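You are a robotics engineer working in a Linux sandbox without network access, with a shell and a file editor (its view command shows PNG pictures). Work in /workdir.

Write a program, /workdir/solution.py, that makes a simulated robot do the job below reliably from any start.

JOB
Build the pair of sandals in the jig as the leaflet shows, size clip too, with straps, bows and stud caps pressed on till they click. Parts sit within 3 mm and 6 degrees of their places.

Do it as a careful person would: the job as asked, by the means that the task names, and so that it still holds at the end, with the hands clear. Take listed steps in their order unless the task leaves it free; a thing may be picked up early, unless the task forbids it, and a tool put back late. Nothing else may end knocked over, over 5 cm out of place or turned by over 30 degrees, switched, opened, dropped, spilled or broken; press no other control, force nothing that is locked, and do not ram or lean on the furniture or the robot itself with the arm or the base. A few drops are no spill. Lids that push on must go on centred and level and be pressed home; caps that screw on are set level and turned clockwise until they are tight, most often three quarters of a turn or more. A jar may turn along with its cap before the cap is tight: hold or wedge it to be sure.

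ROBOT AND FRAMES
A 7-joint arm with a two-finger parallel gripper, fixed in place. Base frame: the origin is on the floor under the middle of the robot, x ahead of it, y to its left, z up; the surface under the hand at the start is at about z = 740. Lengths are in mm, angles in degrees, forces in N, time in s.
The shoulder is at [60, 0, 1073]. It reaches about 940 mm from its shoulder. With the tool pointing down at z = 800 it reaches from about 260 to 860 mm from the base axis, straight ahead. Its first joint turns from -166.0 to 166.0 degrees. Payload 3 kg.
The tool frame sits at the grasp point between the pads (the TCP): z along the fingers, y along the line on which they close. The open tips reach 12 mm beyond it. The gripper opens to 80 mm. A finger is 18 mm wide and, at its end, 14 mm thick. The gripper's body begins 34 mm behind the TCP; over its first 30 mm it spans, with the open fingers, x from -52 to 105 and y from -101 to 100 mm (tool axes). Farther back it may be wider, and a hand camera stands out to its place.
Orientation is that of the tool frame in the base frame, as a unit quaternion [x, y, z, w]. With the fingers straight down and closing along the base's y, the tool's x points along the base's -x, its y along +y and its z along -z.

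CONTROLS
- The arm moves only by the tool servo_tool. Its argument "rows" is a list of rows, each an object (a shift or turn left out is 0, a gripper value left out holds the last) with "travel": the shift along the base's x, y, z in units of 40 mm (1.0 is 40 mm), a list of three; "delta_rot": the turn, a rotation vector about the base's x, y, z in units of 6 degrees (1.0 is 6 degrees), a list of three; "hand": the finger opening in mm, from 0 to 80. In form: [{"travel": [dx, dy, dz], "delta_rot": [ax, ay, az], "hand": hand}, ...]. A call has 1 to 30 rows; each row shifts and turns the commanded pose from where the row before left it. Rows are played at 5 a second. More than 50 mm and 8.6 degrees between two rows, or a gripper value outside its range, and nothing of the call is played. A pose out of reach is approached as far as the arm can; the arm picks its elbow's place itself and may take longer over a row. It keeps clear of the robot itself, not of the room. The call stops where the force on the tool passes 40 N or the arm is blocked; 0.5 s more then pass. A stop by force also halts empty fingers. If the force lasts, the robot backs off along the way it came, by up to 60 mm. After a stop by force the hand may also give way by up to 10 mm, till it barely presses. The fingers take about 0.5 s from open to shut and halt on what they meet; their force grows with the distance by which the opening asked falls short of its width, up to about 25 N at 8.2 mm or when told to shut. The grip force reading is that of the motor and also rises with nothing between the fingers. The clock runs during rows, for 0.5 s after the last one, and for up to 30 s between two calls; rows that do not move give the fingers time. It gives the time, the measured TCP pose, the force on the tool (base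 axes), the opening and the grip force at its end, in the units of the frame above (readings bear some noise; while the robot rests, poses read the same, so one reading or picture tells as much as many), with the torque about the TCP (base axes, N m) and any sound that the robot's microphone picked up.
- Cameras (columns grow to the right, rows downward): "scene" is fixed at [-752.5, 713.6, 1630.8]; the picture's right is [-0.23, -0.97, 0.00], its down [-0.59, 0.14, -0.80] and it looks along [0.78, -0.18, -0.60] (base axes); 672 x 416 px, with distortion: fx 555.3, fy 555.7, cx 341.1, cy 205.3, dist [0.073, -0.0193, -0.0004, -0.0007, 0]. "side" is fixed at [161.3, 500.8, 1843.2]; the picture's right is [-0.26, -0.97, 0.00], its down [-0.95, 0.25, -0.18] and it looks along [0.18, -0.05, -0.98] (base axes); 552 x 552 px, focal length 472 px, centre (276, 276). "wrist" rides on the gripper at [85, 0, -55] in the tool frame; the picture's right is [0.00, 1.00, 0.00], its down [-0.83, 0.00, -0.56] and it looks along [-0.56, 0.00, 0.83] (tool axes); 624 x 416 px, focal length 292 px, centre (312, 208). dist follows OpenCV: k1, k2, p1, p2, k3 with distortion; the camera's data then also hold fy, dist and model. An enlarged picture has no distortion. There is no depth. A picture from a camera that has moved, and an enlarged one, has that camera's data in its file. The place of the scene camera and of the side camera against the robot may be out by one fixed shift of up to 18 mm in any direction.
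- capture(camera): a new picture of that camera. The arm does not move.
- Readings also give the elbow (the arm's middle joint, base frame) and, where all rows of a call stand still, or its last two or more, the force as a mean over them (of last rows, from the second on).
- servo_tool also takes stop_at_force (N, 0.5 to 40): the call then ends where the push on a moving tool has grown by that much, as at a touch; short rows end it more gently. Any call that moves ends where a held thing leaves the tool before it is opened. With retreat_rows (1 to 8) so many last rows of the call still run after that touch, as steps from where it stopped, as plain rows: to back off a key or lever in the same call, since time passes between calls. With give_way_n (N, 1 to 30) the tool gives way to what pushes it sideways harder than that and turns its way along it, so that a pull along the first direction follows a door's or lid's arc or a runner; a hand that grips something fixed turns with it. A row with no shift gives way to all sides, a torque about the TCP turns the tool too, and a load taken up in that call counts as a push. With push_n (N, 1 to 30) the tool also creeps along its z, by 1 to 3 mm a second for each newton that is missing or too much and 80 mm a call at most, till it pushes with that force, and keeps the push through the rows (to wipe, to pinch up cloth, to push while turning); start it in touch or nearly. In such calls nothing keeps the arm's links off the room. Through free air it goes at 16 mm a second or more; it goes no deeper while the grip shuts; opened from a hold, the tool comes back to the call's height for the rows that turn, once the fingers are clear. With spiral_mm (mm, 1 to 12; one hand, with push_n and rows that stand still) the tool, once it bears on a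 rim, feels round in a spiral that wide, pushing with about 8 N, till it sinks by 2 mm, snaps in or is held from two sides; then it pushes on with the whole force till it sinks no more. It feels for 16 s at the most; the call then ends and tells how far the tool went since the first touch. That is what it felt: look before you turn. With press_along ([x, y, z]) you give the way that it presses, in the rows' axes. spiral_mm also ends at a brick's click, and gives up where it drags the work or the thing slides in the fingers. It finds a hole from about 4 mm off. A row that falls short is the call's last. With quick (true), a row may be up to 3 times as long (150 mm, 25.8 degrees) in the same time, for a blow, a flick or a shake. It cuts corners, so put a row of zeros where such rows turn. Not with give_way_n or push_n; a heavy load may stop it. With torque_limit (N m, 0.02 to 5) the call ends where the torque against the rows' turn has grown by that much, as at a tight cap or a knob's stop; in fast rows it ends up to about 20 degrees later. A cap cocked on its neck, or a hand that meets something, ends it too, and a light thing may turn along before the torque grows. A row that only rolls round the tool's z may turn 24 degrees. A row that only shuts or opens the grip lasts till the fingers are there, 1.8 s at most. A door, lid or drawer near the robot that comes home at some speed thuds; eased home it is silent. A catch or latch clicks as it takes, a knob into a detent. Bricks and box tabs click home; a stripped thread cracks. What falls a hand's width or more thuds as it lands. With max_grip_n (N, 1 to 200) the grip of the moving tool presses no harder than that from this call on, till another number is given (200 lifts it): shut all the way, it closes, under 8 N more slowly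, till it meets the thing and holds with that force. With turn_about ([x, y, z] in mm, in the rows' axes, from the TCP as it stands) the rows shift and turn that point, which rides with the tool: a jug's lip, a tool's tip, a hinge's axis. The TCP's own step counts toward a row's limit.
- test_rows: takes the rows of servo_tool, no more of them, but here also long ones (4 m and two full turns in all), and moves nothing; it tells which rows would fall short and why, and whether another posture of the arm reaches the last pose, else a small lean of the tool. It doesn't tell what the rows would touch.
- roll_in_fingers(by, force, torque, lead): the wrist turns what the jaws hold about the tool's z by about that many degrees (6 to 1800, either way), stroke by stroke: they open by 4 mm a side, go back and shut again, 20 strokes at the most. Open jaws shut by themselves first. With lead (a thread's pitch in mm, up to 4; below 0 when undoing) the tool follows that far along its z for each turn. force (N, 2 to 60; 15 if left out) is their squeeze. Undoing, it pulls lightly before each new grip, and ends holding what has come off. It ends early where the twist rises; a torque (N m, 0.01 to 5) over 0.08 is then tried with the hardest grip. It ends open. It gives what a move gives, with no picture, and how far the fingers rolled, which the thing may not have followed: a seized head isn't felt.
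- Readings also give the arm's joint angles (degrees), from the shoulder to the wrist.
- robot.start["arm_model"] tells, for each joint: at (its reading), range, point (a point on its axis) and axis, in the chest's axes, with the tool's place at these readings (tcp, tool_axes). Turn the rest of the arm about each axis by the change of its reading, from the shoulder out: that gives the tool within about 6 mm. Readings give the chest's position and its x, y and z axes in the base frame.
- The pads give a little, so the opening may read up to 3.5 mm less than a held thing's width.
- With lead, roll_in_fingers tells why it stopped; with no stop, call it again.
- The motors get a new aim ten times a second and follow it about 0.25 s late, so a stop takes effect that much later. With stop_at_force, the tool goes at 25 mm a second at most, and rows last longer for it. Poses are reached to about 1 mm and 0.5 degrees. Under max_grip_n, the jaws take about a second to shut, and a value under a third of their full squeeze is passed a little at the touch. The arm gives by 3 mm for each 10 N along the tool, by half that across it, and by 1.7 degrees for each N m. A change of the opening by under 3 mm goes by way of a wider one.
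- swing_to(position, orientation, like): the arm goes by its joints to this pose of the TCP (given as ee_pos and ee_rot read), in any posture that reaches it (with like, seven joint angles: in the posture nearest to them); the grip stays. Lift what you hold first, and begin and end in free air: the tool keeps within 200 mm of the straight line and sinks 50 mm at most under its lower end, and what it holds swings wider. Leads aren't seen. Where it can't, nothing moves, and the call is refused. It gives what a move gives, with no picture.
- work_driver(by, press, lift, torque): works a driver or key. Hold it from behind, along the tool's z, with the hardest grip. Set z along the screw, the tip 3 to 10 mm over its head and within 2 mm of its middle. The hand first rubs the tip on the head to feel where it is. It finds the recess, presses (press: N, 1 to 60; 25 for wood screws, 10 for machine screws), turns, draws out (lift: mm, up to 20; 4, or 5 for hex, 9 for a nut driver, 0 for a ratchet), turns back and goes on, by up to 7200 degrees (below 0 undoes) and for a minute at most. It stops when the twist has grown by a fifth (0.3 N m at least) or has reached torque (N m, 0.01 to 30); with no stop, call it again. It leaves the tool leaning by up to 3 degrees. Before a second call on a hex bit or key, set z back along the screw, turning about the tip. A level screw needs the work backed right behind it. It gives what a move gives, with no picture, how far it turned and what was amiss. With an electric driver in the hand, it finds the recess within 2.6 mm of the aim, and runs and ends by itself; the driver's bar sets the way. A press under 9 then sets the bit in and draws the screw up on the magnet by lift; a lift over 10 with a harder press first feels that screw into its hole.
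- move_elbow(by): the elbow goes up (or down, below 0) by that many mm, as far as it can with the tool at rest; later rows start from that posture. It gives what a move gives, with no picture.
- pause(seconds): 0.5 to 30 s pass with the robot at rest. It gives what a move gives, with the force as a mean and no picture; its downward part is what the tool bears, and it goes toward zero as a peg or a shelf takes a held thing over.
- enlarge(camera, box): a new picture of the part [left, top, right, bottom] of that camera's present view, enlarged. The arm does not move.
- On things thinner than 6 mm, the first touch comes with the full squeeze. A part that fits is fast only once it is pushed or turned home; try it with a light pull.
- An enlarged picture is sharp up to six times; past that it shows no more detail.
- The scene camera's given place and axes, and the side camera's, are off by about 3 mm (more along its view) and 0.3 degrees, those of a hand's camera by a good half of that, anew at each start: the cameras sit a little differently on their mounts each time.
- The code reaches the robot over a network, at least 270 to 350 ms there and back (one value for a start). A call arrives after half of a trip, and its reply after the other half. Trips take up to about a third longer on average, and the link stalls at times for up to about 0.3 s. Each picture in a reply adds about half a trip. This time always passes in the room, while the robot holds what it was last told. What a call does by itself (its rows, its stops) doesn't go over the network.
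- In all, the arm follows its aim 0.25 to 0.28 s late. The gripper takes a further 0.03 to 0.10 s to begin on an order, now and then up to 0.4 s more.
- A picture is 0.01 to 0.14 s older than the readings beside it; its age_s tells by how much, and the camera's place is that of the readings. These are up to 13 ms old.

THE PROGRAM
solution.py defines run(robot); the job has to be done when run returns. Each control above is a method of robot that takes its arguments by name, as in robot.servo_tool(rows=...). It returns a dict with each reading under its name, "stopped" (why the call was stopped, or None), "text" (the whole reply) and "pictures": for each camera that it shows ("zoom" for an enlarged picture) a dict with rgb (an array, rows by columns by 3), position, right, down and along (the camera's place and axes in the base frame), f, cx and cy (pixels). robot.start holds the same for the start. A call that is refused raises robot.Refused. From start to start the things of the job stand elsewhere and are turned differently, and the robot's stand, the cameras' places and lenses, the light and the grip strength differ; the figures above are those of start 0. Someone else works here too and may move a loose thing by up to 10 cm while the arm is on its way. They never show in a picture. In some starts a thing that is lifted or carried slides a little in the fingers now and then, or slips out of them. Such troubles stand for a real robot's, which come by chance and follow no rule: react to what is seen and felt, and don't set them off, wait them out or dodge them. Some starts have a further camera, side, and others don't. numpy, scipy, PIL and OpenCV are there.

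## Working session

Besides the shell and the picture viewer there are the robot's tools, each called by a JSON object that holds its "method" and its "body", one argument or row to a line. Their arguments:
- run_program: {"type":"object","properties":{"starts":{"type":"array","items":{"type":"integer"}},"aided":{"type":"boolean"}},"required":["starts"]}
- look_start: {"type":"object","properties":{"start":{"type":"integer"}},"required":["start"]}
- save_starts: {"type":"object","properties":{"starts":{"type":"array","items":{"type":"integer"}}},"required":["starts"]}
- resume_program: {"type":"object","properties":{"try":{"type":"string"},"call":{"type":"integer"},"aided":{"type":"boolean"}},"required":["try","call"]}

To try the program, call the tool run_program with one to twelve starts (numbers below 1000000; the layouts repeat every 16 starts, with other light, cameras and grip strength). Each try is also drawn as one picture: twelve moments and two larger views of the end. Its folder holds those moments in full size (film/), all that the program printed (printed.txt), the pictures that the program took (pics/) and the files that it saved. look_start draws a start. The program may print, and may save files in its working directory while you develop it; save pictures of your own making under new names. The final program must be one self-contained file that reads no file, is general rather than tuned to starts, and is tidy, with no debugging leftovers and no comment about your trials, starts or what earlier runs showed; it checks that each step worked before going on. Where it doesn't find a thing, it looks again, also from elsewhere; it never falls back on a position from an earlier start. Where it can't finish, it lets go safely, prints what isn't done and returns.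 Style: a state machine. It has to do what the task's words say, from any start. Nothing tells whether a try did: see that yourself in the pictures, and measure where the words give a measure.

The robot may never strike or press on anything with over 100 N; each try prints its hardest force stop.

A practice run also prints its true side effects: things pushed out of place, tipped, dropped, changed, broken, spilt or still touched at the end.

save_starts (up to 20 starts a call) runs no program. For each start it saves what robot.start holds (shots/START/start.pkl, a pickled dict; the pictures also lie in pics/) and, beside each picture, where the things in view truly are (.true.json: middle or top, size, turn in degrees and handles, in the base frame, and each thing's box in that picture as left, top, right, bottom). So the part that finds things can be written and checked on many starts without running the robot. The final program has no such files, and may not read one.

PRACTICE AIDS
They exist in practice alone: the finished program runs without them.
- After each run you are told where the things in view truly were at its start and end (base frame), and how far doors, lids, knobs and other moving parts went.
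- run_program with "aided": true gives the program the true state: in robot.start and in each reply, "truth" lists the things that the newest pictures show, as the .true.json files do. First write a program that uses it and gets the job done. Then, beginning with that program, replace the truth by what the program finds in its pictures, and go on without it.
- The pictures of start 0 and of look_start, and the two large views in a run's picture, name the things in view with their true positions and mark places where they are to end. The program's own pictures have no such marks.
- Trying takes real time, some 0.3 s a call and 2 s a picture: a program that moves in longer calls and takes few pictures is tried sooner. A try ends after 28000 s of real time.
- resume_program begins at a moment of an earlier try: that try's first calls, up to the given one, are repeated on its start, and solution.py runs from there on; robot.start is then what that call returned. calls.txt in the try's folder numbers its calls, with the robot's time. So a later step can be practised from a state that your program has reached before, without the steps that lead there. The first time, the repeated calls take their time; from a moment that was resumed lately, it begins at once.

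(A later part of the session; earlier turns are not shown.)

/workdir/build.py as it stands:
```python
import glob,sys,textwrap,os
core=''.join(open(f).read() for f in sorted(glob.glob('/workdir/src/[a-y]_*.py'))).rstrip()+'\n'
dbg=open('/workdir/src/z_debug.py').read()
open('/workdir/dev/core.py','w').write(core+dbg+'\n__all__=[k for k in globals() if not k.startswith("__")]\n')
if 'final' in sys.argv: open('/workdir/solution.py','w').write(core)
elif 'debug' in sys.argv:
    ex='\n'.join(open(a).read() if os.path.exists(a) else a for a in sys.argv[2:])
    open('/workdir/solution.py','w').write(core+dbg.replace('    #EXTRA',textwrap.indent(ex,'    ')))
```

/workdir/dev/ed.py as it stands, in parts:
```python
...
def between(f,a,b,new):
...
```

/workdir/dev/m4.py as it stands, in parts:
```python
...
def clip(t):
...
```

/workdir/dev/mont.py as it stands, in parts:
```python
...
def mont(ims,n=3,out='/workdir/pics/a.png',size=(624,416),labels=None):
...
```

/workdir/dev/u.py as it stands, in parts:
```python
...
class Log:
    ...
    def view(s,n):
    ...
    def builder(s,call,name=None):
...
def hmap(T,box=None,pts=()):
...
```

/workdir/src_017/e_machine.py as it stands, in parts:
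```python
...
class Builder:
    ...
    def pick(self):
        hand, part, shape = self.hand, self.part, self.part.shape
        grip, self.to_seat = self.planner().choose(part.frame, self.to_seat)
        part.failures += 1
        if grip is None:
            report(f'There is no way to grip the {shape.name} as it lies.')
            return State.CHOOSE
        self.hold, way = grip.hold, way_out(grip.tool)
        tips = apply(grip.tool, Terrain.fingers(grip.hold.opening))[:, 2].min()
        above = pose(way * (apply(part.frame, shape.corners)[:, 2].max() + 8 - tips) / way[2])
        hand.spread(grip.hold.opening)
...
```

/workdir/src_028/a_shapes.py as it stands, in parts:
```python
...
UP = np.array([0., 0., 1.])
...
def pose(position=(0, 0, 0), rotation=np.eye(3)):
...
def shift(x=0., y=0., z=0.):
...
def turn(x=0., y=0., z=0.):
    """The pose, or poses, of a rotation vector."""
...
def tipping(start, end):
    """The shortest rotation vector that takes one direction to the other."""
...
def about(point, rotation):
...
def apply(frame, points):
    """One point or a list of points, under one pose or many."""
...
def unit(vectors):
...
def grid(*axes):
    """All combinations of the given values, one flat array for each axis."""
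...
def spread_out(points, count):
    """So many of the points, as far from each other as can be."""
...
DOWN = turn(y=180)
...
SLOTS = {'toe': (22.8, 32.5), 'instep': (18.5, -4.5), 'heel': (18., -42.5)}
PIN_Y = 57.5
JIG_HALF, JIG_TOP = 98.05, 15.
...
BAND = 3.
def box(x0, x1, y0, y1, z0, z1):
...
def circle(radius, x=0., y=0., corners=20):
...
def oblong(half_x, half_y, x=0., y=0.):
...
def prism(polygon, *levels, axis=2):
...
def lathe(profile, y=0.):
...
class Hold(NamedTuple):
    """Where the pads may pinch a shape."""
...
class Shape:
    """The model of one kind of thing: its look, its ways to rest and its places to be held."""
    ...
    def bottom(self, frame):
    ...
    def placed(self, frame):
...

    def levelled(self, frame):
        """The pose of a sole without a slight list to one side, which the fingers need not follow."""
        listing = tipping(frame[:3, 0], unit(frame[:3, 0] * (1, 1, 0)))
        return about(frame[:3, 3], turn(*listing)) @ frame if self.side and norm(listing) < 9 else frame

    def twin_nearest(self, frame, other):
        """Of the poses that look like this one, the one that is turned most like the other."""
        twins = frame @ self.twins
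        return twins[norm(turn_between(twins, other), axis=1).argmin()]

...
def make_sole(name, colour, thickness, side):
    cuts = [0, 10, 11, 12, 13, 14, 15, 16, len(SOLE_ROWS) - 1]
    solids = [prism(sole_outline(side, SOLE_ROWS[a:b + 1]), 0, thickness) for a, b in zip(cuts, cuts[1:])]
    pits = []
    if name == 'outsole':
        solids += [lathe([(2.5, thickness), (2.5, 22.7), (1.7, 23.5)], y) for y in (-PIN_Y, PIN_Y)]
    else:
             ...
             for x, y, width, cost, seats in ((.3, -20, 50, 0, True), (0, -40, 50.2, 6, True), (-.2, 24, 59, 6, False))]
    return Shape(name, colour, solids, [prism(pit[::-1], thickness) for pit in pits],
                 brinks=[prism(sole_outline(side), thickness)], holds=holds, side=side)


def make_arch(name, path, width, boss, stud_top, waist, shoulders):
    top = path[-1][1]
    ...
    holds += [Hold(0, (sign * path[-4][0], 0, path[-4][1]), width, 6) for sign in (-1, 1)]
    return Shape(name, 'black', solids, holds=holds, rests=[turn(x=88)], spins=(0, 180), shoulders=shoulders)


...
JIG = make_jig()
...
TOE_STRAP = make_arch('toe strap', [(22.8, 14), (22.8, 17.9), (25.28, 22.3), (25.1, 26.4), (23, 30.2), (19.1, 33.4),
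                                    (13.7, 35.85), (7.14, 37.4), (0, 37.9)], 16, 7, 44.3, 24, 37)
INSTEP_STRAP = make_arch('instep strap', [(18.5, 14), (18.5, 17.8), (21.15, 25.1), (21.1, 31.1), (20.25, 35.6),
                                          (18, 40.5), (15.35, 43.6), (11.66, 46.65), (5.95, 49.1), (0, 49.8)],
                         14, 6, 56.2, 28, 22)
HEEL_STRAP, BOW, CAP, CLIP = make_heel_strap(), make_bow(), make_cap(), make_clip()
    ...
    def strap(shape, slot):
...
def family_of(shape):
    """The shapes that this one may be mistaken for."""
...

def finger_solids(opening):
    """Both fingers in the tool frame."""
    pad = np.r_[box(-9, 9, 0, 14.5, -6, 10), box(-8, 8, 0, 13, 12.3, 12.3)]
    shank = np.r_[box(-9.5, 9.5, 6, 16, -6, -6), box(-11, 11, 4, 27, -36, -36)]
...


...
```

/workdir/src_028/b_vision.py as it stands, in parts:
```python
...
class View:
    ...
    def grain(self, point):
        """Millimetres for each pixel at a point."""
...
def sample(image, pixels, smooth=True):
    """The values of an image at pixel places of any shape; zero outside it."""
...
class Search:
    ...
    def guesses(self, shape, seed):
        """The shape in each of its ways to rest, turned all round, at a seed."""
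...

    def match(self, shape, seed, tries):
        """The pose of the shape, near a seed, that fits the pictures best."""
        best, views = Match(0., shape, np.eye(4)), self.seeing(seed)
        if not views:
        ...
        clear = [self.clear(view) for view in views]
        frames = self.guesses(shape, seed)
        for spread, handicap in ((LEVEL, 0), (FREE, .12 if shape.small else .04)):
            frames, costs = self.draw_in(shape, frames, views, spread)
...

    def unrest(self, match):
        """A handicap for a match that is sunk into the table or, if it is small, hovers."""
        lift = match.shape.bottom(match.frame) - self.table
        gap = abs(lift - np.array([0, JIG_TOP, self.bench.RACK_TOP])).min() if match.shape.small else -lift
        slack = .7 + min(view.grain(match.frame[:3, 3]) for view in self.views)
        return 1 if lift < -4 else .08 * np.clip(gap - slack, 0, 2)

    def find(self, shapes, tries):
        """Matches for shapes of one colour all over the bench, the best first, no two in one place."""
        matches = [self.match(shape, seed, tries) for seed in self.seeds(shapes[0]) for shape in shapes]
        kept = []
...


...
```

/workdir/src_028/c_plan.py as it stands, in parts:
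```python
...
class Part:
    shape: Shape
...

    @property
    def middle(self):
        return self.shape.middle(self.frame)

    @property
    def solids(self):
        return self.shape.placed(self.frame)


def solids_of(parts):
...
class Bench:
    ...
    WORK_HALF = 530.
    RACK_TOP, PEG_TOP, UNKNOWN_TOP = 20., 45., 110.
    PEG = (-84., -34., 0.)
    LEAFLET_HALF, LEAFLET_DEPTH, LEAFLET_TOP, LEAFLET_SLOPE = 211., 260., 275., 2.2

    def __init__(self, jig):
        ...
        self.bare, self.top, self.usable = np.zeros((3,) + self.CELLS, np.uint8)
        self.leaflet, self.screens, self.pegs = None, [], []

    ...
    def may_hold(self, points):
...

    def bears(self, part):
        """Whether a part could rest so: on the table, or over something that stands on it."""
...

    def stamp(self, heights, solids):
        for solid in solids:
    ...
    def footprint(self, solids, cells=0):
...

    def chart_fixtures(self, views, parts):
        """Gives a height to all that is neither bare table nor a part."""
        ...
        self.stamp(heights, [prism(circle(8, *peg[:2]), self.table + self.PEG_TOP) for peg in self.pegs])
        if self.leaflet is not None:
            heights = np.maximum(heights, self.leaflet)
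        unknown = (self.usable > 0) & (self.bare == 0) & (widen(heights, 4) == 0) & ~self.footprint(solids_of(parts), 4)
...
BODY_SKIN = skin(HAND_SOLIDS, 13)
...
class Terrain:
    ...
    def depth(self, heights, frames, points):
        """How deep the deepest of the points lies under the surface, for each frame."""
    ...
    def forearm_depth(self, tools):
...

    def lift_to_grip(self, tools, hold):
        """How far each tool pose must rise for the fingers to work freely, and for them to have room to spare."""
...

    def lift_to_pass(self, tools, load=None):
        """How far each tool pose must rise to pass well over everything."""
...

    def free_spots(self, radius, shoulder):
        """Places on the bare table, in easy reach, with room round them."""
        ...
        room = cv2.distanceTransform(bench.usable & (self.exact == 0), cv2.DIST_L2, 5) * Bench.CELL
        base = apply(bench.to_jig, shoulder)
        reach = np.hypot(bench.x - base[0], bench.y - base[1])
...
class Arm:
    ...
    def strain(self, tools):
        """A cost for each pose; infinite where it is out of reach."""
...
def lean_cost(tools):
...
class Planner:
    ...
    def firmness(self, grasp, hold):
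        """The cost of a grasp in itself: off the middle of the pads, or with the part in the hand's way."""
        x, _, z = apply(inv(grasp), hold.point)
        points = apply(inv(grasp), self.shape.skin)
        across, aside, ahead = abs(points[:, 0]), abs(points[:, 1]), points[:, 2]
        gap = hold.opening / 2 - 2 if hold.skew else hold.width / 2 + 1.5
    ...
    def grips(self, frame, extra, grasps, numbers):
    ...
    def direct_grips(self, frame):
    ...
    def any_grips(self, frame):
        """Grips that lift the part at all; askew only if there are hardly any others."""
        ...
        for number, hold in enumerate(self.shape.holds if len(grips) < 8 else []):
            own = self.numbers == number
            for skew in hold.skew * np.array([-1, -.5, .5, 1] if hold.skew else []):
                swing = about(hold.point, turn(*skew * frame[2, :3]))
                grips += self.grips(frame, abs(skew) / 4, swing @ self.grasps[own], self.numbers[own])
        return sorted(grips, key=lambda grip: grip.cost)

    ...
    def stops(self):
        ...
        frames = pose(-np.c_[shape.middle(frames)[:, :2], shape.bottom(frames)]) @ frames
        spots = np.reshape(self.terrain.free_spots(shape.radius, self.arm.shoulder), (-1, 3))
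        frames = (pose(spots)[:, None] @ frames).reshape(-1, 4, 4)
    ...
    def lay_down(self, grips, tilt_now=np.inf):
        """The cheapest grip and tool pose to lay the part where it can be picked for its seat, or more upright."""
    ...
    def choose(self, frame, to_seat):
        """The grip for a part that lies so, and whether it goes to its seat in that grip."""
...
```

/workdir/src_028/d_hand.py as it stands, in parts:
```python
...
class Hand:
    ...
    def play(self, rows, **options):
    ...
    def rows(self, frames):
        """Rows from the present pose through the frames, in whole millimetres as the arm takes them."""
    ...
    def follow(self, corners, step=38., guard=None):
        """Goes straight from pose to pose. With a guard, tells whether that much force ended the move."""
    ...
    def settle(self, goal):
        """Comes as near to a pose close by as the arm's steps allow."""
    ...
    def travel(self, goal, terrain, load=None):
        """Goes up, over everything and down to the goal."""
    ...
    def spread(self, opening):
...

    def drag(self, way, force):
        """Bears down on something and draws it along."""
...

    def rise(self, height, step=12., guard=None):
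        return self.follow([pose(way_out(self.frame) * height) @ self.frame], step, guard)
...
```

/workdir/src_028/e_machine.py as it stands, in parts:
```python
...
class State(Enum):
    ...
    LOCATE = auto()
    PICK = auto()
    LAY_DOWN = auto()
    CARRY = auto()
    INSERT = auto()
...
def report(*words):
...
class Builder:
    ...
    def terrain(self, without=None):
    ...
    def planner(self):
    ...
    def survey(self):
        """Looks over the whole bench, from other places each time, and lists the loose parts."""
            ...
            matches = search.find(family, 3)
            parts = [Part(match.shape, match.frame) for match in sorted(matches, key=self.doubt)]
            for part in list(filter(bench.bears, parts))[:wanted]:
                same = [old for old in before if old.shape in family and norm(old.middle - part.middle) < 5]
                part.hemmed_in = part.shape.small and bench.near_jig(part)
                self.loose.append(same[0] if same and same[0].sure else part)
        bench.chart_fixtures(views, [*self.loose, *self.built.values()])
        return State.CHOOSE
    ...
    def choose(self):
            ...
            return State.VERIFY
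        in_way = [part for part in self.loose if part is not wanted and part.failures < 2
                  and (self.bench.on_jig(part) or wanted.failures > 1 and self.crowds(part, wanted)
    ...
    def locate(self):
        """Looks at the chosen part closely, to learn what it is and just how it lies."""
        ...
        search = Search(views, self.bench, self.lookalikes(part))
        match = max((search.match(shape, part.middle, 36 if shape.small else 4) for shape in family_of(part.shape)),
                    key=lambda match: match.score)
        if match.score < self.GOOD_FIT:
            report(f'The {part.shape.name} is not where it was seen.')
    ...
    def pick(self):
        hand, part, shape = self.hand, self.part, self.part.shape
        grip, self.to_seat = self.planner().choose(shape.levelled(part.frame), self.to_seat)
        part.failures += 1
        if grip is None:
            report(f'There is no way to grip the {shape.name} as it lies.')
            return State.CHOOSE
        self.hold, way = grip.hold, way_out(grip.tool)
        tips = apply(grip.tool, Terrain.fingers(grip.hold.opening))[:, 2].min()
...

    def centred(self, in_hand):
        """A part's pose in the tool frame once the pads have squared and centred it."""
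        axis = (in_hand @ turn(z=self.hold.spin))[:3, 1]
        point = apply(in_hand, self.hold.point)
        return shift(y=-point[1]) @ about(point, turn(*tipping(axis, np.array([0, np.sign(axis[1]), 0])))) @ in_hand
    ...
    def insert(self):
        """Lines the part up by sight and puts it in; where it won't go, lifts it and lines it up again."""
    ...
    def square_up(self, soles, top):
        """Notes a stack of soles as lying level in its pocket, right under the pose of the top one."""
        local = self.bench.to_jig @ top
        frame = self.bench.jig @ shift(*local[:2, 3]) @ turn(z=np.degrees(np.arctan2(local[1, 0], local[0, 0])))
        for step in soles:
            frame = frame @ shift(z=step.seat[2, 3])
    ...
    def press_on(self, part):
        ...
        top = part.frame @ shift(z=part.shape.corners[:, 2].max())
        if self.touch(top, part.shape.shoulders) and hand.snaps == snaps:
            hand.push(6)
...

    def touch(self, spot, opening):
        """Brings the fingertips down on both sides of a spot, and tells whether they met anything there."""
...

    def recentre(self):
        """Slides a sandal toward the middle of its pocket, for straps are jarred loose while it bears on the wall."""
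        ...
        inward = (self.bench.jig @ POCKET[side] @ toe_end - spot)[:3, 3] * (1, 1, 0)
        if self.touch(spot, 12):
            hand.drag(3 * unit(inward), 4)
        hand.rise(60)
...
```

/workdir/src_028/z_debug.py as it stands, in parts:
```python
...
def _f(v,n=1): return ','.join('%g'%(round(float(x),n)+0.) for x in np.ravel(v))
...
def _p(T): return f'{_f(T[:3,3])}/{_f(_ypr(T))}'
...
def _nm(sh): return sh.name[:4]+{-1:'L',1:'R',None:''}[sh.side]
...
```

```bash
cd /workdir/dev && ls; for f in t_ng.py t_ng2.py t_rack.py t_loc.py v.py o.sh s.sh tt2.py; do echo "--- $f"; cat $f; done; ls ../runs | tail -30
```

```text
base0.py
c1.py
clips.py
core.py
drop.py
ed.py
exp1.py
jq.py
m1.py
m2.py
m3.py
m4.py
m5.py
mont.py
mv.py
mv2.py
o.sh
s.sh
sole.npy
t_cal.py
t_cal2.py
t_cal3.py
t_cls.py
t_dr.py
t_dr2.py
t_h.py
t_ih.py
t_ih2.py
t_loc.py
t_ng.py
t_ng2.py
t_plan.py
t_pop.py
t_rack.py
t_rest.py
t_seed.py
t_sh.py
t_slide.py
t_survey.py
t_sv.py
tt.py
tt2.py
u.py
v.py
x1.py
x2.py
x3.py
x4.py
--- t_ng.py
from u import *
ims=[]
for a in sys.argv[1:]:
    r,c=a.split(':'); L=Log(r); b=L.builder(int(c),'PICK'); P=b.planner(); p=b.part
    G=P.any_grips(p.frame); print(a,_nm(p.shape),_p(b.bench.to_jig@p.frame),'any',len(G),'direct',len(P.direct_grips(p.frame)),'seating',len(P.seating[0]),'stops',len(P.stops()[0]),'lay',P.lay_down(G[::len(G)//50+1])[0])
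    im=hmap(P.terrain,pts=[p.middle]); ims.append(im[90:400,100:600])
mont(ims,min(3,len(ims)),size=(625,388))
--- t_ng2.py
from u import *
r,c=sys.argv[1].split(':'); L=Log(r); b=L.builder(int(c),'PICK'); P=b.planner(); p=b.part; T=P.terrain
tools=(p.frame@p.shape.twins)[:,None]@P.grasps
for n,h in enumerate(p.shape.holds):
    t=tools[:,P.numbers==n].reshape(-1,4,4); t=t[np.isfinite(lean_cost(t))]
    if not len(t): continue
    st=P.arm.strain(t); f=T.depth(T.tight,t,T.fingers(h.width+7,h.opening+1))+h.gap; bo=T.depth(T.roomy,t,BODY_SKIN)+4; fo=T.forearm_depth(t)+4
    k=np.argsort(np.maximum.reduce([f,bo,fo])+100*np.isinf(st))[0]
    print(h,'strain',st[k].round(1),'fing',f[k].round(1),'body',bo[k].round(1),'fore',fo[k].round(1),'z',b.bench.to_jig[:3,:3]@t[k][:3,2],'x',b.bench.to_jig[:3,:3]@t[k][:3,0])
if len(sys.argv)>2:
    n=int(sys.argv[2]); h=p.shape.holds[n]; t=tools[0,P.numbers==n][::3]; t=t[np.isfinite(lean_cost(t))][::2]
    st=P.arm.strain(t); f=T.depth(T.tight,t,T.fingers(h.width+7,h.opening+1))+h.gap; bo=T.depth(T.roomy,t,BODY_SKIN)+4; fo=T.forearm_depth(t)+4
    for k in range(len(t)): print('strain',st[k].round(1),'fing',f[k].round(1),'body',bo[k].round(1),'z',b.bench.to_jig[:3,:3]@t[k][:3,2],'x',b.bench.to_jig[:3,:3]@t[k][:3,0],_f([x[k] for x in P.arm.posture(t)[1:]],0))
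    print(P.arm.roll_range)
--- t_rack.py
from u import *
ims=[]
def wire(v,solids):
    im=(255*(v.rgb[...,::-1]/255)**.8).astype(np.uint8).copy()
    for s in solids:
        uv=v.project(s)
        for i in range(8):
            for j in (1,2,4):
                if not i&j: cv2.line(im,tuple(np.round(uv[i]*16).astype(int).tolist()),tuple(np.round(uv[i|j]*16).astype(int).tolist()),(255,0,0),1,cv2.LINE_AA,4)
    return im
for r,vs in (('028_start48',(93,94)),('028_start52',(116,117))):
    L=Log(r); b=L.builder(50,'LOCATE'); S=[]
    for p in b.loose:
        if p.shape.side:
            h=55 if p.shape.name=='midsole' else 35
            S+=[apply(p.frame,x) for x in (box(-h,h,-62.7,57.3,-20,-13),box(-13,13,-47.7,42.3,-13,0))]
        if p.shape is INSTEP_STRAP: S+=[apply(p.shape.twin_nearest(p.frame,b.bench.jig),box(-120,120,-43,19,-6,10))]
    ims+=[wire(L.view(n),S) for n in vs]
mont(ims,2,size=(780,520))
--- t_loc.py
from u import *
# re-run LOCATE on logged small parts
for run in sys.argv[1:]:
    L=Log(run); print('==',run)
    for k,e in enumerate(L.states):
        if e['name']!='LOCATE' or L.states[k+1]['view']-e['view']!=3: continue
        b=L.builder(e['call'],'LOCATE'); p=b.part
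        if not p.shape.small: continue
        V=[L.view(e['view']+i) for i in range(3)]; S=Search(V,b.bench,b.lookalikes(p)); out=[]
        import core; R=[]; r0=core.refine
        def rr(*a,**k): m=r0(*a,**k); R.append(m); return m
        core.refine=rr; t=time.time()
        m=max((S.match(s,p.middle,36) for s in family_of(p.shape)),key=lambda m:m.score); core.refine=r0
        alt=max([x for x in R if x.shape is not m.shape or m.shape.apart(x.frame,m.frame)[1]>25],key=lambda x:x.score-S.unrest(x),default=m)
        c=m.shape.middle(m.frame)-e['offset']; tr=min(L.raw[e['view']+2]['truth'],key=lambda t:norm(t['centre']-c))
        tilt=lambda m:norm(tipping(UP,m.frame[:3,2]))
        print(f"v{e['view']} {_nm(m.shape)} {m.score:.2f} tilt {tilt(m):.0f} lift {m.shape.bottom(m.frame)-b.bench.table:.1f} | alt {_nm(alt.shape)} {alt.score-S.unrest(alt):.2f} t{tilt(alt):.0f} | {tr['name']} d {_f(tr['centre']-c)} tilt {tr['tilt']} {time.time()-t:.0f}s")
--- v.py
from u import *
# v.py run view[:call] ...   draws the parts as known at the state at that call
L=None;ims=[];lab=[]
for a in sys.argv[1:]:
    if '_' in a: L=Log(a);continue
    n,_,c=a.partition(':');v=L.view(int(n));I=[]
    if c=='h': e=[e for e in L.E if e['kind']=='inhand' and e['view']==int(n)][0];I=[(_SH[e['shape']],v.tool@e['after'])]
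    elif c: b=L.builder(int(c));I=[(p.shape,p.frame) for p in [*b.loose,*b.built.values()]]
    ims.append(draw(v,I,clear=v.clear_of(fingers=c!='h')));lab.append(n)
mont(ims,min(4,len(ims)),size=(468,312) if len(ims)>3 else (624,416),labels=lab)
--- o.sh
#!/bin/bash
# o.sh run pattern before after [max]
grep -v "\] \(PICK\|CARRY\|INSERT\)$" /workdir/runs/$1/out.txt | grep -m${5:-1} -B$3 -A$4 -- "$2" | cut -c1-${W:-190}
--- s.sh
#!/bin/bash
# summary of anomalies
for r in "$@"; do echo "== $r"; awk '/^\[c/{c=$1$2} /LOCATE/{w=$4" "$5} /!!|press False|stops so far|pop|thud|leant|Traceback|Error|^end|passed its limit/{print c,w":",$0}' /workdir/runs/$r/out.txt | cut -c1-${W:-150} | head -${N:-14}; done
--- tt2.py
from u import *
L=Log(sys.argv[1]); J=inv(L.jig); a,b=map(int,sys.argv[2:4])
for e in L.E:
    if e['kind']=='view' and e.get('truth') and a<=e['call']<=b:
        print('v',e['n'],'c',e['call'],' | '.join(f"{t['name'][:9]} {_f(apply(J,np.array(t['centre'],float)),0)} t{t['tilt']}" for t in e['truth'] if any(w in t['name'] for w in sys.argv[4:])))
018_start16
019_start16
020_start24
020_start25
020_start26
020_start27
020_start28
020_start29
020_start31
020_start39
021_start31
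022_start31
023_start32
023_start34
023_start35
023_start38
023_start43
023_start45
023_start46
023_start47
024_start46
025_start46
026_start46
027_start46
028_start48
028_start49
028_start50
028_start51
028_start52
028_start53
```

View /workdir/start0/pics/000_side.png

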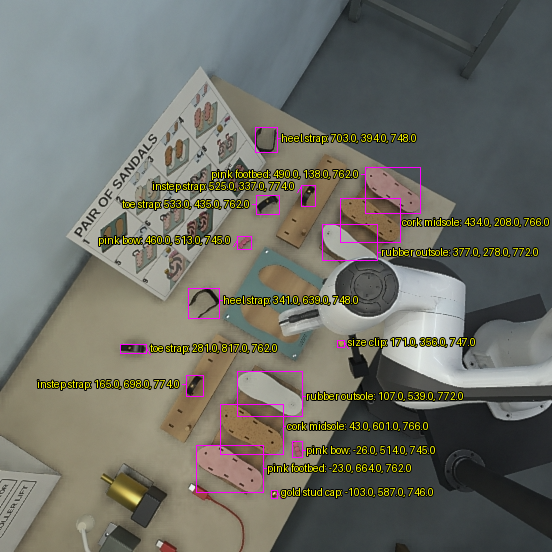

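```bash
cd /workdir && cat > /tmp/e1.py <<'EOF'
import sys; sys.path.insert(0,'dev'); from ed import *
# ---- shapes
sub('a','''    @property
    def opening(self):
        return self.width + 10 + self.skew / 2
''','''    @property
    def opening(self):
        return self.width + 10 + self.skew / 2

    @property
    def axis(self):
        return np.array([-np.sin(np.radians(self.spin)), np.cos(np.radians(self.spin)), 0])
''')
between('a','    def levelled(self, frame):','    def twin_nearest','')
between('a','''    pits = []
    if name == 'outsole':''','    return Shape(name, colour, solids, [prism','''    stations = ((.3, -20, 50, 0, True), (0, -40, 50.2, 6, True), (-.2, 24, 59, 6, False), (.6, 4, 56.8, 9, False),
                (0, -58, 49.7, 12, False), (-.9, 44, 58, 12, False))
    holds = [Hold(90, (x * side, y, min(np.ceil(thickness) - 1.5, 8)), width, cost, seats, gap=.6)
             for x, y, width, cost, seats in stations]
    pits = []
    if name == 'outsole':
        solids += [lathe([(2.5, thickness), (2.5, 22.7), (1.7, 23.5)], y) for y in (-PIN_Y, PIN_Y)]
        holds += [Hold(0, (0, y, 17), 5, 16, False) for y in (-PIN_Y, PIN_Y)]
    else:
        pits = [oblong(2, 5.5, sign * x, y) for x, y in SLOTS.values() for sign in (-1, 1)]
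        pits += [circle(2.9, 0, y, 12) for y in (-PIN_Y, PIN_Y)]
''')
sub('a','def make_arch(name, path, width, boss, stud_top, waist, shoulders):','def make_arch(name, path, width, boss, stud_top, waist, shoulders, capsized):')
sub('a','''    return Shape(name, 'black', solids, holds=holds, rests=[turn(x=88)], spins=(0, 180), shoulders=shoulders)''',
'''    holds += [Hold(90, (sign * path[0][0], 0, 9), BAND, 14, False, 20) for sign in (-1, 1)]
    return Shape(name, 'black', solids, holds=holds, rests=[turn(x=88), turn(y=capsized)], spins=(0, 180),
                 shoulders=shoulders)''')
sub('a','16, 7, 44.3, 24, 37)','16, 7, 44.3, 24, 37, 152)')
sub('a','14, 6, 56.2, 28, 22)','14, 6, 56.2, 28, 22, 142)')
# ---- search
sub('b','''    def match(self, shape, seed, tries):
        """The pose of the shape, near a seed, that fits the pictures best."""''','''    def match(self, shape, seed, tries, last_seen=()):
        """The pose of the shape, near a seed, that fits the pictures best."""''')
sub('b','        frames = self.guesses(shape, seed)\n','        frames = np.array([*self.guesses(shape, seed), *last_seen])\n')
between('b','    def unrest(self, match):','    def find(self','''    def unrest(self, match):
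        """A handicap for a match that could not lie so or, if it is small, hovers."""
        if not self.bench.bears(match):
            return 1
        lift = match.shape.bottom(match.frame) - self.table
        gap = abs(lift - self.bench.LEVELS).min() if match.shape.small else -lift
        slack = .7 + min(view.grain(match.frame[:3, 3]) for view in self.views)
        return .08 * np.clip(gap - slack, 0, 2)

''')
# ---- bench
sub('c','''    RACK_TOP, PEG_TOP, UNKNOWN_TOP = 20., 45., 110.
    PEG = (-84., -34., 0.)
''','''    PLATE_TOP, RACK_TOP, RAIL_TOP, PEG_TOP, UNKNOWN_TOP = 7., 16., 20., 45., 110.
    LEVELS = np.array([0, PLATE_TOP, JIG_TOP, RACK_TOP, RAIL_TOP])
''')
sub('c','self.leaflet, self.screens, self.pegs = None, [], []','self.leaflet, self.screens, self.racks = None, [], []')
between('c','    def bears(self, part):','    def stamp','''    def bears(self, thing):
        """Whether a thing could rest so: on the table, or over something that stands on it, and not in the jig."""
        points = apply(thing.frame, thing.shape.probes[0][1])
        lift, local = thing.shape.bottom(thing.frame) - self.table, apply(self.to_jig, points)
        afloat = lift > 10 and sample(self.bare, self.cells(points), False).mean() > .8
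        in_jig = ((abs(local[:, :2]).max(1) < JIG_HALF - 4) & (local[:, 2] < JIG_TOP - 6)).any()
        return -4 < lift < 75 and self.may_hold(thing.shape.middle(thing.frame)) and not afloat and not in_jig

    def under(self, frame):
        """The level pose on the table right under a pose."""
        local = self.to_jig @ frame
        return self.jig @ shift(*local[:2, 3]) @ turn(z=np.degrees(np.arctan2(local[1, 0], local[0, 0])))

''')
between('c','    def chart_fixtures(self, views, parts):','''        if self.leaflet is not None:
            heights''','''    def chart_racks(self, parts):
        """Places the racks by the parts that are still in them: a rail on a plate for each sole, a peg by each strap."""
        for part in parts:
            lift, upright = part.frame[2, 3] - self.table, part.frame[2, 2] > .95
            solids = []
            if part.shape is INSTEP_STRAP and upright and lift < 12:
                solids = [prism(circle(8, -84, -34), self.PEG_TOP)]
            elif part.shape.side and upright and lift > 16:
                plate = oblong(56 if part.shape.name == 'midsole' else 36, 61, y=-2.7)
                solids = [prism(plate, self.PLATE_TOP), prism(oblong(13, 46, y=-2.7), self.RAIL_TOP)]
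            self.racks += [apply(self.under(part.shape.twin_nearest(part.frame, self.jig)), solid) for solid in solids]

    def chart_fixtures(self, views, parts):
        """Gives a height to all that is neither bare table nor a part."""
        shown, seen = self.shown(views, 'cork', 12)
        wood = cv2.morphologyEx((shown > .7 * seen).astype(np.uint8), cv2.MORPH_CLOSE, np.ones((13, 13), np.uint8))
        wood &= ~self.footprint(solids_of(part for part in parts if part.shape.side) + self.racks, 5)
        wood &= ~self.footprint(JIG.placed(self.jig), 2)
        wood = cv2.morphologyEx(wood, cv2.MORPH_OPEN, np.ones((3, 3), np.uint8))
        heights = self.stamp(wood * np.float32(self.RACK_TOP), JIG.placed(self.jig) + self.racks)
''')
between('c','    def lift_to_grip(self, tools, hold):','    def lift_to_pass','''    def lift_to_clear(self, tools, openings, gap):
        """How far each tool pose must rise for the fingers to work freely, and for them to have room to spare."""
        fingers = self.fingers(*openings)
        body = np.maximum(self.depth(self.roomy, tools, BODY_SKIN), self.forearm_depth(tools)) + self.BODY_GAP
        return (np.maximum(self.depth(self.tight, tools, fingers) + gap, body),
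                np.maximum(self.depth(self.roomy, tools, fingers) + gap, body + 6))

    def lift_to_grip(self, tools, hold):
        return self.lift_to_clear(tools, (hold.width + 7, hold.opening + 1), hold.gap)

''')
sub('c','''    def free_spots(self, radius, shoulder):''','''    def ways_out(self, shape, frame):
        """Level shifts that would slide a part to where there is more room, the best first."""
        bench = self.bench
        heading, length = np.meshgrid(np.arange(0, 360, 15), np.arange(4, 49, 4), indexing='ij')
        ways = (turn(z=heading) @ shift(length))[..., :3, 3]
        points = ways[..., None, :] + apply(frame, shape.skin)
        cells = bench.cells(points)
        jammed = np.clip(sample(self.exact, cells, False) + bench.table - points[..., 2], 0, 4).mean(-1)
        clutter = cv2.GaussianBlur(np.where(bench.usable, np.minimum(self.exact, 80), 80), (0, 0), 14)
        reach = norm((shape.middle(frame) + ways - self.arm.shoulder)[..., :2], axis=-1)
        costs = (40 * np.maximum.accumulate(jammed - np.minimum.accumulate(jammed, 1), 1) + 10 * jammed
                 + sample(clutter, cells).mean(-1) + .03 * np.maximum(abs(reach - 560) - 70, 0))
        good = (length >= 16) & bench.may_hold(points).all(-1)
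        return ways[good][np.argsort(costs[good])]

    def free_spots(self, radius):''')
sub('c','base = apply(bench.to_jig, shoulder)','base = apply(bench.to_jig, self.arm.shoulder)')
sub('c','self.terrain.free_spots(shape.radius, self.arm.shoulder)','self.terrain.free_spots(shape.radius)')
sub('c','''        x, _, z = apply(inv(grasp), hold.point)
''','''        x, _, z = apply(inv(grasp), hold.point)
        z += abs(hold.axis @ grasp[:3, 2]) * hold.width / 2
''')
between('c','''            own = self.numbers == number
''','        return sorted(grips, key','''            own, up = self.numbers == number, frame[2, :3]
            listing = tipping(hold.axis, unit(hold.axis - up * (up @ hold.axis)))
            swings = [unit(listing) * angle for angle in np.unique(np.minimum(norm(listing), (6, 12, 18))) if angle > 1]
            swings += [up * hold.skew * share for share in (-1, -.5, .5, 1) if hold.skew]
            for swing in swings:
                grasps = about(hold.point, turn(*swing)) @ self.grasps[own]
                grips += self.grips(frame, norm(swing) / 4, grasps, self.numbers[own])
''')
open('src/c_plan.py','a').write('''
    def shove(self, frame):
        """A tool pose that has the shut fingertips on top of the part, and a way to slide it; or None."""
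        shape, points = self.shape, apply(frame, self.shape.skin)
        spots = spread_out(points * (1, 1, 0), 30)
        spots[:, 2] = np.where(norm((points - spots[:, None])[..., :2], axis=-1) < 8, points[:, 2], 0).max(1)
        spot, spin, pitch = grid(range(len(spots)), range(0, 360, 20), (0, -15, 15, -30, 30))
        tools = pose(spots[spot]) @ turn(z=spin) @ DOWN @ turn(y=pitch) @ shift(8 * np.sign(pitch), 0, -TIP)
        off_centre = norm((spots - shape.middle(frame))[spot, :2], axis=1) / shape.radius
        costs = self.arm.strain(tools) + lean_cost(tools) + 8 * off_centre
        for way in self.terrain.ways_out(shape, frame)[:40:3]:
            able = np.isfinite(costs + self.arm.strain(pose(way) @ tools))
            for share in (0, .5, 1):
                able[able] = self.terrain.lift_to_clear(pose(share * way) @ tools[able], (2,), 1)[0] < 0
            for tool in tools[able][np.argsort(costs[able])[:3]]:
                if self.accept(tool):
                    return tool, way
        return None
''')
sub('a','''def finger_solids(opening):
    """Both fingers in the tool frame."""
    pad = np.r_[box(-9, 9, 0, 14.5, -6, 10), box(-8, 8, 0, 13, 12.3, 12.3)]''','''TIP = 12.3


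def finger_solids(opening):
    """Both fingers in the tool frame."""
    pad = np.r_[box(-9, 9, 0, 14.5, -6, 10), box(-8, 8, 0, 13, TIP, TIP)]''')
# ---- hand
between('d','    def drag(self, way, force):','    def rise','''    def drag(self, way):
        """Bears down lightly on something and draws it along."""
        strokes = self.rows(pose(np.linspace(0, way, 4 + int(norm(way) / 4))) @ self.frame)
        self.play([self.STILL] * 2 + strokes + [self.STILL] * 2, push_n=4, press_along=[0, 0, -1], stop_at_force=12)

''')
# ---- machine
sub('e','''    PICK = auto()
''','''    PICK = auto()
    SHOVE = auto()
''')
sub('e','''            parts = [Part(match.shape, match.frame) for match in sorted(matches, key=self.doubt)]
            for part in list(filter(bench.bears, parts))[:wanted]:
''','''            for match in sorted(matches, key=self.doubt)[:wanted]:
                part = Part(match.shape, match.frame)
''')
sub('e','''        bench.chart_fixtures(views''','''        if self.surveys == 1:
            bench.chart_racks(self.loose)
        bench.chart_fixtures(views''')
sub('e','part is not wanted and part.failures < 2','part is not wanted and part.failures < 4')
sub('e','''        match = max((search.match(shape, part.middle, 36 if shape.small else 4) for shape in family_of(part.shape)),
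                    key=lambda match: match.score)
''','''        matches = [search.match(shape, part.middle, 36) if shape.small else search.match(shape, part.middle, 4, [part.frame])
                   for shape in family_of(part.shape)]
        match = max(matches, key=lambda match: match.score)
''')
sub('e','choose(shape.levelled(part.frame), self.to_seat)','choose(part.frame, self.to_seat)')
sub('e','''        if grip is None:
            report(f'There is no way to grip the {shape.name} as it lies.')
            return State.CHOOSE
''','''        if grip is None or part.failures % 4 == 0:
            report(f'There is no way to grip the {shape.name} as it lies.')
            return State.SHOVE if part.failures > 1 else State.CHOOSE
''')
sub('e','''    def centred(self, in_hand):
        """A part's pose in the tool frame once the pads have squared and centred it."""
        axis = (in_hand @ turn(z=self.hold.spin))[:3, 1]
''','''    def shove(self):
        """Slides a part that cannot be gripped to where there is more room."""
        plan = self.planner().shove(self.part.frame)
        if plan:
            tool, way = plan
            if self.touch(tool, 2):
                self.hand.drag(way)
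                self.part.frame = pose((self.hand.frame - tool)[:3, 3] * (1, 1, 0)) @ self.part.frame
            self.hand.rise(30)
        return State.CHOOSE

    def centred(self, in_hand):
        """A part's pose in the tool frame once the pads have squared and centred it."""
        axis = in_hand[:3, :3] @ self.hold.axis
''')
sub('e','''        local = self.bench.to_jig @ top
        frame = self.bench.jig @ shift(*local[:2, 3]) @ turn(z=np.degrees(np.arctan2(local[1, 0], local[0, 0])))
''','''        frame = self.bench.under(top)
''')
sub('e','if self.touch(top, part.shape.shoulders) and','if self.touch(self.astride(top), part.shape.shoulders) and')
between('e','    def touch(self, spot, opening):','    def recentre','''    def astride(self, spot):
        """The easier tool pose that has a fingertip on either side of a spot."""
        tools = spot @ turn(z=np.array([-90, 90])) @ DOWN @ shift(z=-TIP)
        return tools[self.hand.arm.strain(tools).argmin()]

    def touch(self, tool, opening):
        """Comes down gently to a pose and a little beyond, and tells whether the fingertips met anything."""
        hand, above = self.hand, shift(z=6) @ tool
        hand.spread(opening)
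        hand.travel(above, self.terrain())
        hand.settle(above)
        return hand.follow([shift(z=-20) @ hand.frame], 1, guard=2.4)

''')
sub('e','''        if self.touch(spot, 12):
            hand.drag(3 * unit(inward), 4)''','''        if self.touch(self.astride(spot), 12):
            hand.drag(3 * unit(inward))''')
EOF
python3 /tmp/e1.py && python3 build.py && cat dev/t_sv.py; for r in 48 49 52 53 50 51; do echo == $r; grep -n "SURVEY\|DROP\|no way" runs/028_start$r/out.txt | cut -c1-60 | head -14 | tr '\n' ';'; echo; done
```

```text
from u import *
import multiprocessing as mp
cv2.setNumThreads(1)
def sv(d):
    L=Log(d);a=[e for e in L.states if e['name']=='SURVEY'][0];V=[L.view(n) for n in range(a['view'],(L.states+[dict(view=len(L.raw))])[[e is a for e in L.states].index(True)+1]['view'])]
    b=Builder.__new__(Builder);b.bench=Bench(L.jig);b.loose=[];b.built={};b.misses=[];b.surveys=b.tries=0
    class H:
        arm=L.arm;it=iter(V+V[:2])
        def look(s,*a): return next(s.it)
        def can_reach(s,T): return True
        def __getattr__(s,n): return lambda *a,**k:np.eye(4)
    b.hand=H();t=time.time();b.survey();T=L.start.get('truth') or [];o=[]
    for tr in T:
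        P=[p for p in b.loose if any(sh.name in tr['name'] for sh in family_of(p.shape))]
        p=min(P,key=lambda p:norm(p.middle-tr['centre']),default=None)
        if not p or norm(p.middle-tr['centre'])>7 or p.shape.radius>25 and p.shape.name not in tr['name']: o.append(f"MISS {tr['name']} {_f(apply(b.bench.to_jig,tr['centre']),0)} {p and _nm(p.shape)} {p and _f(p.middle-tr['centre'],0)}")
    X=[f'{_nm(p.shape)}({_f(apply(b.bench.to_jig,p.middle),0)})' for p in b.loose if min(norm(p.middle-tr['centre']) for tr in T)>7]
    print(d,'%.0fs'%(time.time()-t),len(b.loose),*o,'extra',*X,''.join(_nm(p.shape)[4:] for p in b.loose),flush=True)
    B=b.bench.__dict__;pickle.dump((B,[(_SH.index(p.shape),p.frame) for p in b.loose],L.start),open(f'/tmp/sv_{d}.pkl','wb'))
    return hmap(b.terrain())[40:400,50:650]
if __name__=='__main__':
    D=sys.argv[1:] or ['011_start0','012_start1']+[f'014_start{k}' for k in (2,4,5,6,7,10,13,14,15)]
    mont(mp.Pool(2).map(sv,D,1),3,size=(600,360),labels=D)
== 48
1:DROPS [0, 2, 7, 8, 14];5:[c25 v11] SURVEY;12:!! DROP at row 3;15:[c70 v26] SURVEY;51:!! DROP at row 2;54:[c205 v65] SURVEY;64:[c248 v80] SURVEY;70:!! There is no way to grip the midsole as it lies.;75:!! There is no way to grip the midsole as it lies.;87:!! There is no way to grip the midsole as it lies.;92:!! There is no way to grip the midsole as it lies.;97:!! There is no way to grip the midsole as it lies.;102:!! There is no way to grip the midsole as it lies.;107:!! There is no way to grip the midsole as it lies.;
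== 49
1:DROPS [1, 8, 9, 10, 13];5:[c24 v11] SURVEY;37:!! DROP at row 3;40:[c165 v48] SURVEY;46:!! There is no way to grip the outsole as it lies.;51:!! There is no way to grip the outsole as it lies.;56:!! There is no way to grip the outsole as it lies.;61:!! There is no way to grip the outsole as it lies.;66:!! There is no way to grip the outsole as it lies.;71:!! There is no way to grip the outsole as it lies.;76:!! There is no way to grip the outsole as it lies.;81:!! There is no way to grip the outsole as it lies.;86:!! There is no way to grip the outsole as it lies.;91:!! There is no way to grip the outsole as it lies.;
== 52
1:DROPS [0, 1, 3, 4, 7];5:[c24 v11] SURVEY;12:!! DROP at row 6;15:[c66 v26] SURVEY;33:!! DROP at row 1;36:[c142 v49] SURVEY;62:!! DROP at row 5;65:[c255 v80] SURVEY;82:!! DROP at row 3;85:[c329 v103] SURVEY;91:!! There is no way to grip the footbed as it lies.;97:!! There is no way to grip the footbed as it lies.;104:!! There is no way to grip the footbed as it lies.;109:!! There is no way to grip the footbed as it lies.;
== 53
1:DROPS [5, 10, 13, 15, 16];6:[c25 v11] SURVEY;58:!! DROP at row 5;61:[c234 v66] SURVEY;143:!! DROP at row 17;146:[c530 v136] SURVEY;191:!! DROP at row 7;194:[c726 v183] SURVEY;200:!! There is no way to grip the bow as it lies.;205:!! There is no way to grip the bow as it lies.;215:!! There is no way to grip the bow as it lies.;220:!! There is no way to grip the bow as it lies.;225:!! There is no way to grip the bow as it lies.;230:!! There is no way to grip the bow as it lies.;
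== 50
1:DROPS [5, 7, 11, 12, 14];5:[c24 v11] SURVEY;58:!! DROP at row 6;61:[c228 v66] SURVEY;97:!! DROP at row 5;100:[c380 v109] SURVEY;105:[c407 v122] SURVEY;110:[c433 v135] SURVEY;117:[c465 v151] SURVEY;122:[c491 v164] SURVEY;128:!! There is no way to grip the toe strap as it lies.;133:!! There is no way to grip the toe strap as it lies.;137:[c527 v182] SURVEY;142:[c553 v195] SURVEY;
== 51
1:DROPS [1, 2, 6, 8, 13];5:[c24 v11] SURVEY;21:!! DROP at row 1;24:[c99 v34] SURVEY;40:!! DROP at row 9;43:[c173 v57] SURVEY;92:!! DROP at row 3;95:[c360 v110] SURVEY;120:!! DROP at row 7;123:[c467 v141] SURVEY;128:[c494 v154] SURVEY;133:[c520 v167] SURVEY;138:[c546 v180] SURVEY;145:[c578 v196] SURVEY;
```

```bash
cd /workdir/dev && cat > t_re.py <<'EOF'
from u import *
import multiprocessing as mp, core
cv2.setNumThreads(1)
# t_re.py RUN:surveycall ... replays first survey, that survey, the locate after it and plans
def mock(L,b,e):
    class H:
        arm=L.arm; n=e['view']-1; frame=np.eye(4)
        def look(s,*a): s.n+=1; return L.view(s.n)
        def can_reach(s,T): return True
        def viewpoints(s,p,r,c,*a): return [np.eye(4)]*c
        def __getattr__(s,n): return lambda *a,**k:np.eye(4)
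    b.hand=H(); return b
def job(a):
    r,c=a.split(':'); L=Log(r); o=[a]
    e=[e for e in L.states if e['name']=='SURVEY'][0]; b0=mock(L,L.builder(e['call'],'SURVEY'),e); t=time.time(); b0.survey(); o+=['%.0fs'%(time.time()-t),len(b0.loose),len(b0.bench.racks)]
    b=L.builder(int(c),'SURVEY'); mock(L,b,b.e); b.bench=b0.bench; b.survey(); J=b.bench.to_jig
    o.append('\n  '+' '.join(f'{_nm(p.shape)}({_f(apply(J,p.middle),0)})'+(f't{norm(tipping(UP,p.frame[:3,2])):.0f}' if p.frame[2,2]<.98 else '') for p in b.loose))
    e=[e for e in L.states if e['call']>int(c) and e['name']=='LOCATE'][0]; old=L.builder(e['call'],'LOCATE').part
    b.part=p=min(b.loose,key=lambda p:norm(p.middle-old.middle)); b.hand.n=e['view']-1; s=b.locate()
    P=b.planner(); t=time.time(); G=P.any_grips(p.frame)
    o+=['\n  ',s.name,_nm(p.shape),_p(J@p.frame),'any',len(G),G and f'{G[0].cost:.0f} {G[0].hold.point}','direct',len(P.direct_grips(p.frame)),'lay %.0f'%P.lay_down(G[::len(G)//50+1])[0],'%.0fs'%(time.time()-t)]
    t=time.time(); sh=P.shove(p.frame); o+=['shove',sh and (_f(apply(J,sh[0][:3,3]),0),_f(J[:3,:3]@sh[0][:3,2]),_f(J[:3,:3]@sh[1],0)),'%.0fs'%(time.time()-t)]
    print(*o,flush=True)
    im=hmap(P.terrain)
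    for q in b.bench.cells(apply(p.frame,p.shape.skin)).astype(int): im[-1-q[1],q[0]]=255
    if sh:
        q=b.bench.cells(np.array([sh[0][:3,3],sh[0][:3,3]+sh[1]])).astype(int); q[:,1]=len(im)-1-q[:,1]; cv2.arrowedLine(im,tuple(q[0].tolist()),tuple(q[1].tolist()),(0,0,255),2)
    return im[90:400,100:600]
if __name__=='__main__':
    D=sys.argv[1:]; mont(mp.Pool(2).map(job,D,1),2,size=(875,542),labels=D)
EOF
time python3 t_re.py 028_start48:248 028_start49:165 028_start52:329 028_start53:726 028_start50:491 028_start51:467
```

```text
028_start48:248 11s 17 14 
  midsR(280,-87,26) midsL(-247,-61,22)t16 footR(-365,-87,22) footL(370,-96,23) heel(-91,153,8)t49 toe (-259,235,23) toe (190,145,22) inst(-257,70,34) inst(253,70,34) toe (326,242,15)t88 bow(-262,-196,6) bow(83,148,6) size(-11,-167,7) stud(-368,-198,5)t90 stud(-201,-199,4)t90 
   CHOOSE midsL -249.1,-58.3,15.7/2.2,0.3,16 any 124 7 (-0.3, -20, 8) direct 59 lay 13 0s shove ('-245,-58,40', '0,0,-1', '12,-46,0') 0s
028_start49:165 14s 17 14 
  outsR(-141,-50,24)t29 midsR(245,-78,26) midsL(-258,-82,26) footL(335,-71,23) footR(-348,-92,22) toe (267,175,22) toe (-123,167,22) heel(-216,142,7)t49 heel(376,-200,8)t49 inst(253,70,34) inst(-257,70,34) bow(-27,-150,6) bow(303,-185,6) stud(-23,133,8)t90 stud(-123,-203,5)t90 stud(-259,-188,5)t90 
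   CHOOSE outsR -146.7,-48,13.7/6.2,-0.3,28.6 any 104 17 (0, 57.5, 17) direct 0 lay 24 1s shove ('-136,-56,31', '0,-0.3,-1', '17,-10,0') 0s
028_start53:726 14s 17 14 
  bow(29,-123,6) size(-9,115,6) stud(23,-173,6) stud(281,-203,6) 
   CHOOSE bow 28.7,-123.2,0.1/-30.4,-0.1,0 any 0 [] direct 0 lay inf 0s shove ('30,-127,25', '-0.1,0.2,-1', '42,-24,0') 0s
028_start52:329 15s 17 14 
  footR(-361,-90,22) footL(309,-65,18)t15 heel(-291,151,7)t49 heel(190,131,8)t49 toe (250,-207,23) toe (-35,-158,22) inst(-245,55,34) inst(267,68,35) bow(61,-143,6) bow(-7,144,5) size(139,-219,8) stud(202,-203,6) stud(-232,-215,5) 
   CHOOSE footL 308.8,-62.1,15.3/0.8,0,-14.7 any 39 20 (0.9, 44, np.float64(3.5)) direct 0 lay inf 0s shove ('313,-62,36', '0,0,-1', '0,-48,0') 0s
028_start50:491 12s 17 14 
  heel(-245,145,8)t49 toe (225,201,11)t102 inst(248,51,33) inst(-257,75,34) heel(152,203,34)t121 bow(49,-183,6) bow(-113,-129,5) stud(-16,189,7)t90 stud(-92,-204,4)t90 stud(121,-96,5) 
   CHOOSE toe  236,219.3,15.3/160.3,78,169.6 any 0 [] direct 0 lay inf 0s shove None 0s
028_start51:467 12s 17 14 
  heel(141,150,7)t49 heel(-213,85,8)t49 inst(-212,19,39)t142 inst(269,82,34) bow(15,-192,6) bow(83,-172,6) size(188,-185,8) stud(-58,-146,6) stud(-45,-187,5)t90 
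   CHOOSE inst -228.9,19.6,61.3/-0.9,-0.4,142.2 any 124 7 (-15.35, 0, 43.6) direct 0 lay 115 1s shove ('-213,19,85', '0,0,-1', '12,-46,0') 0s
real	1m20.304s
user	2m28.645s
sys	0m1.977s
```

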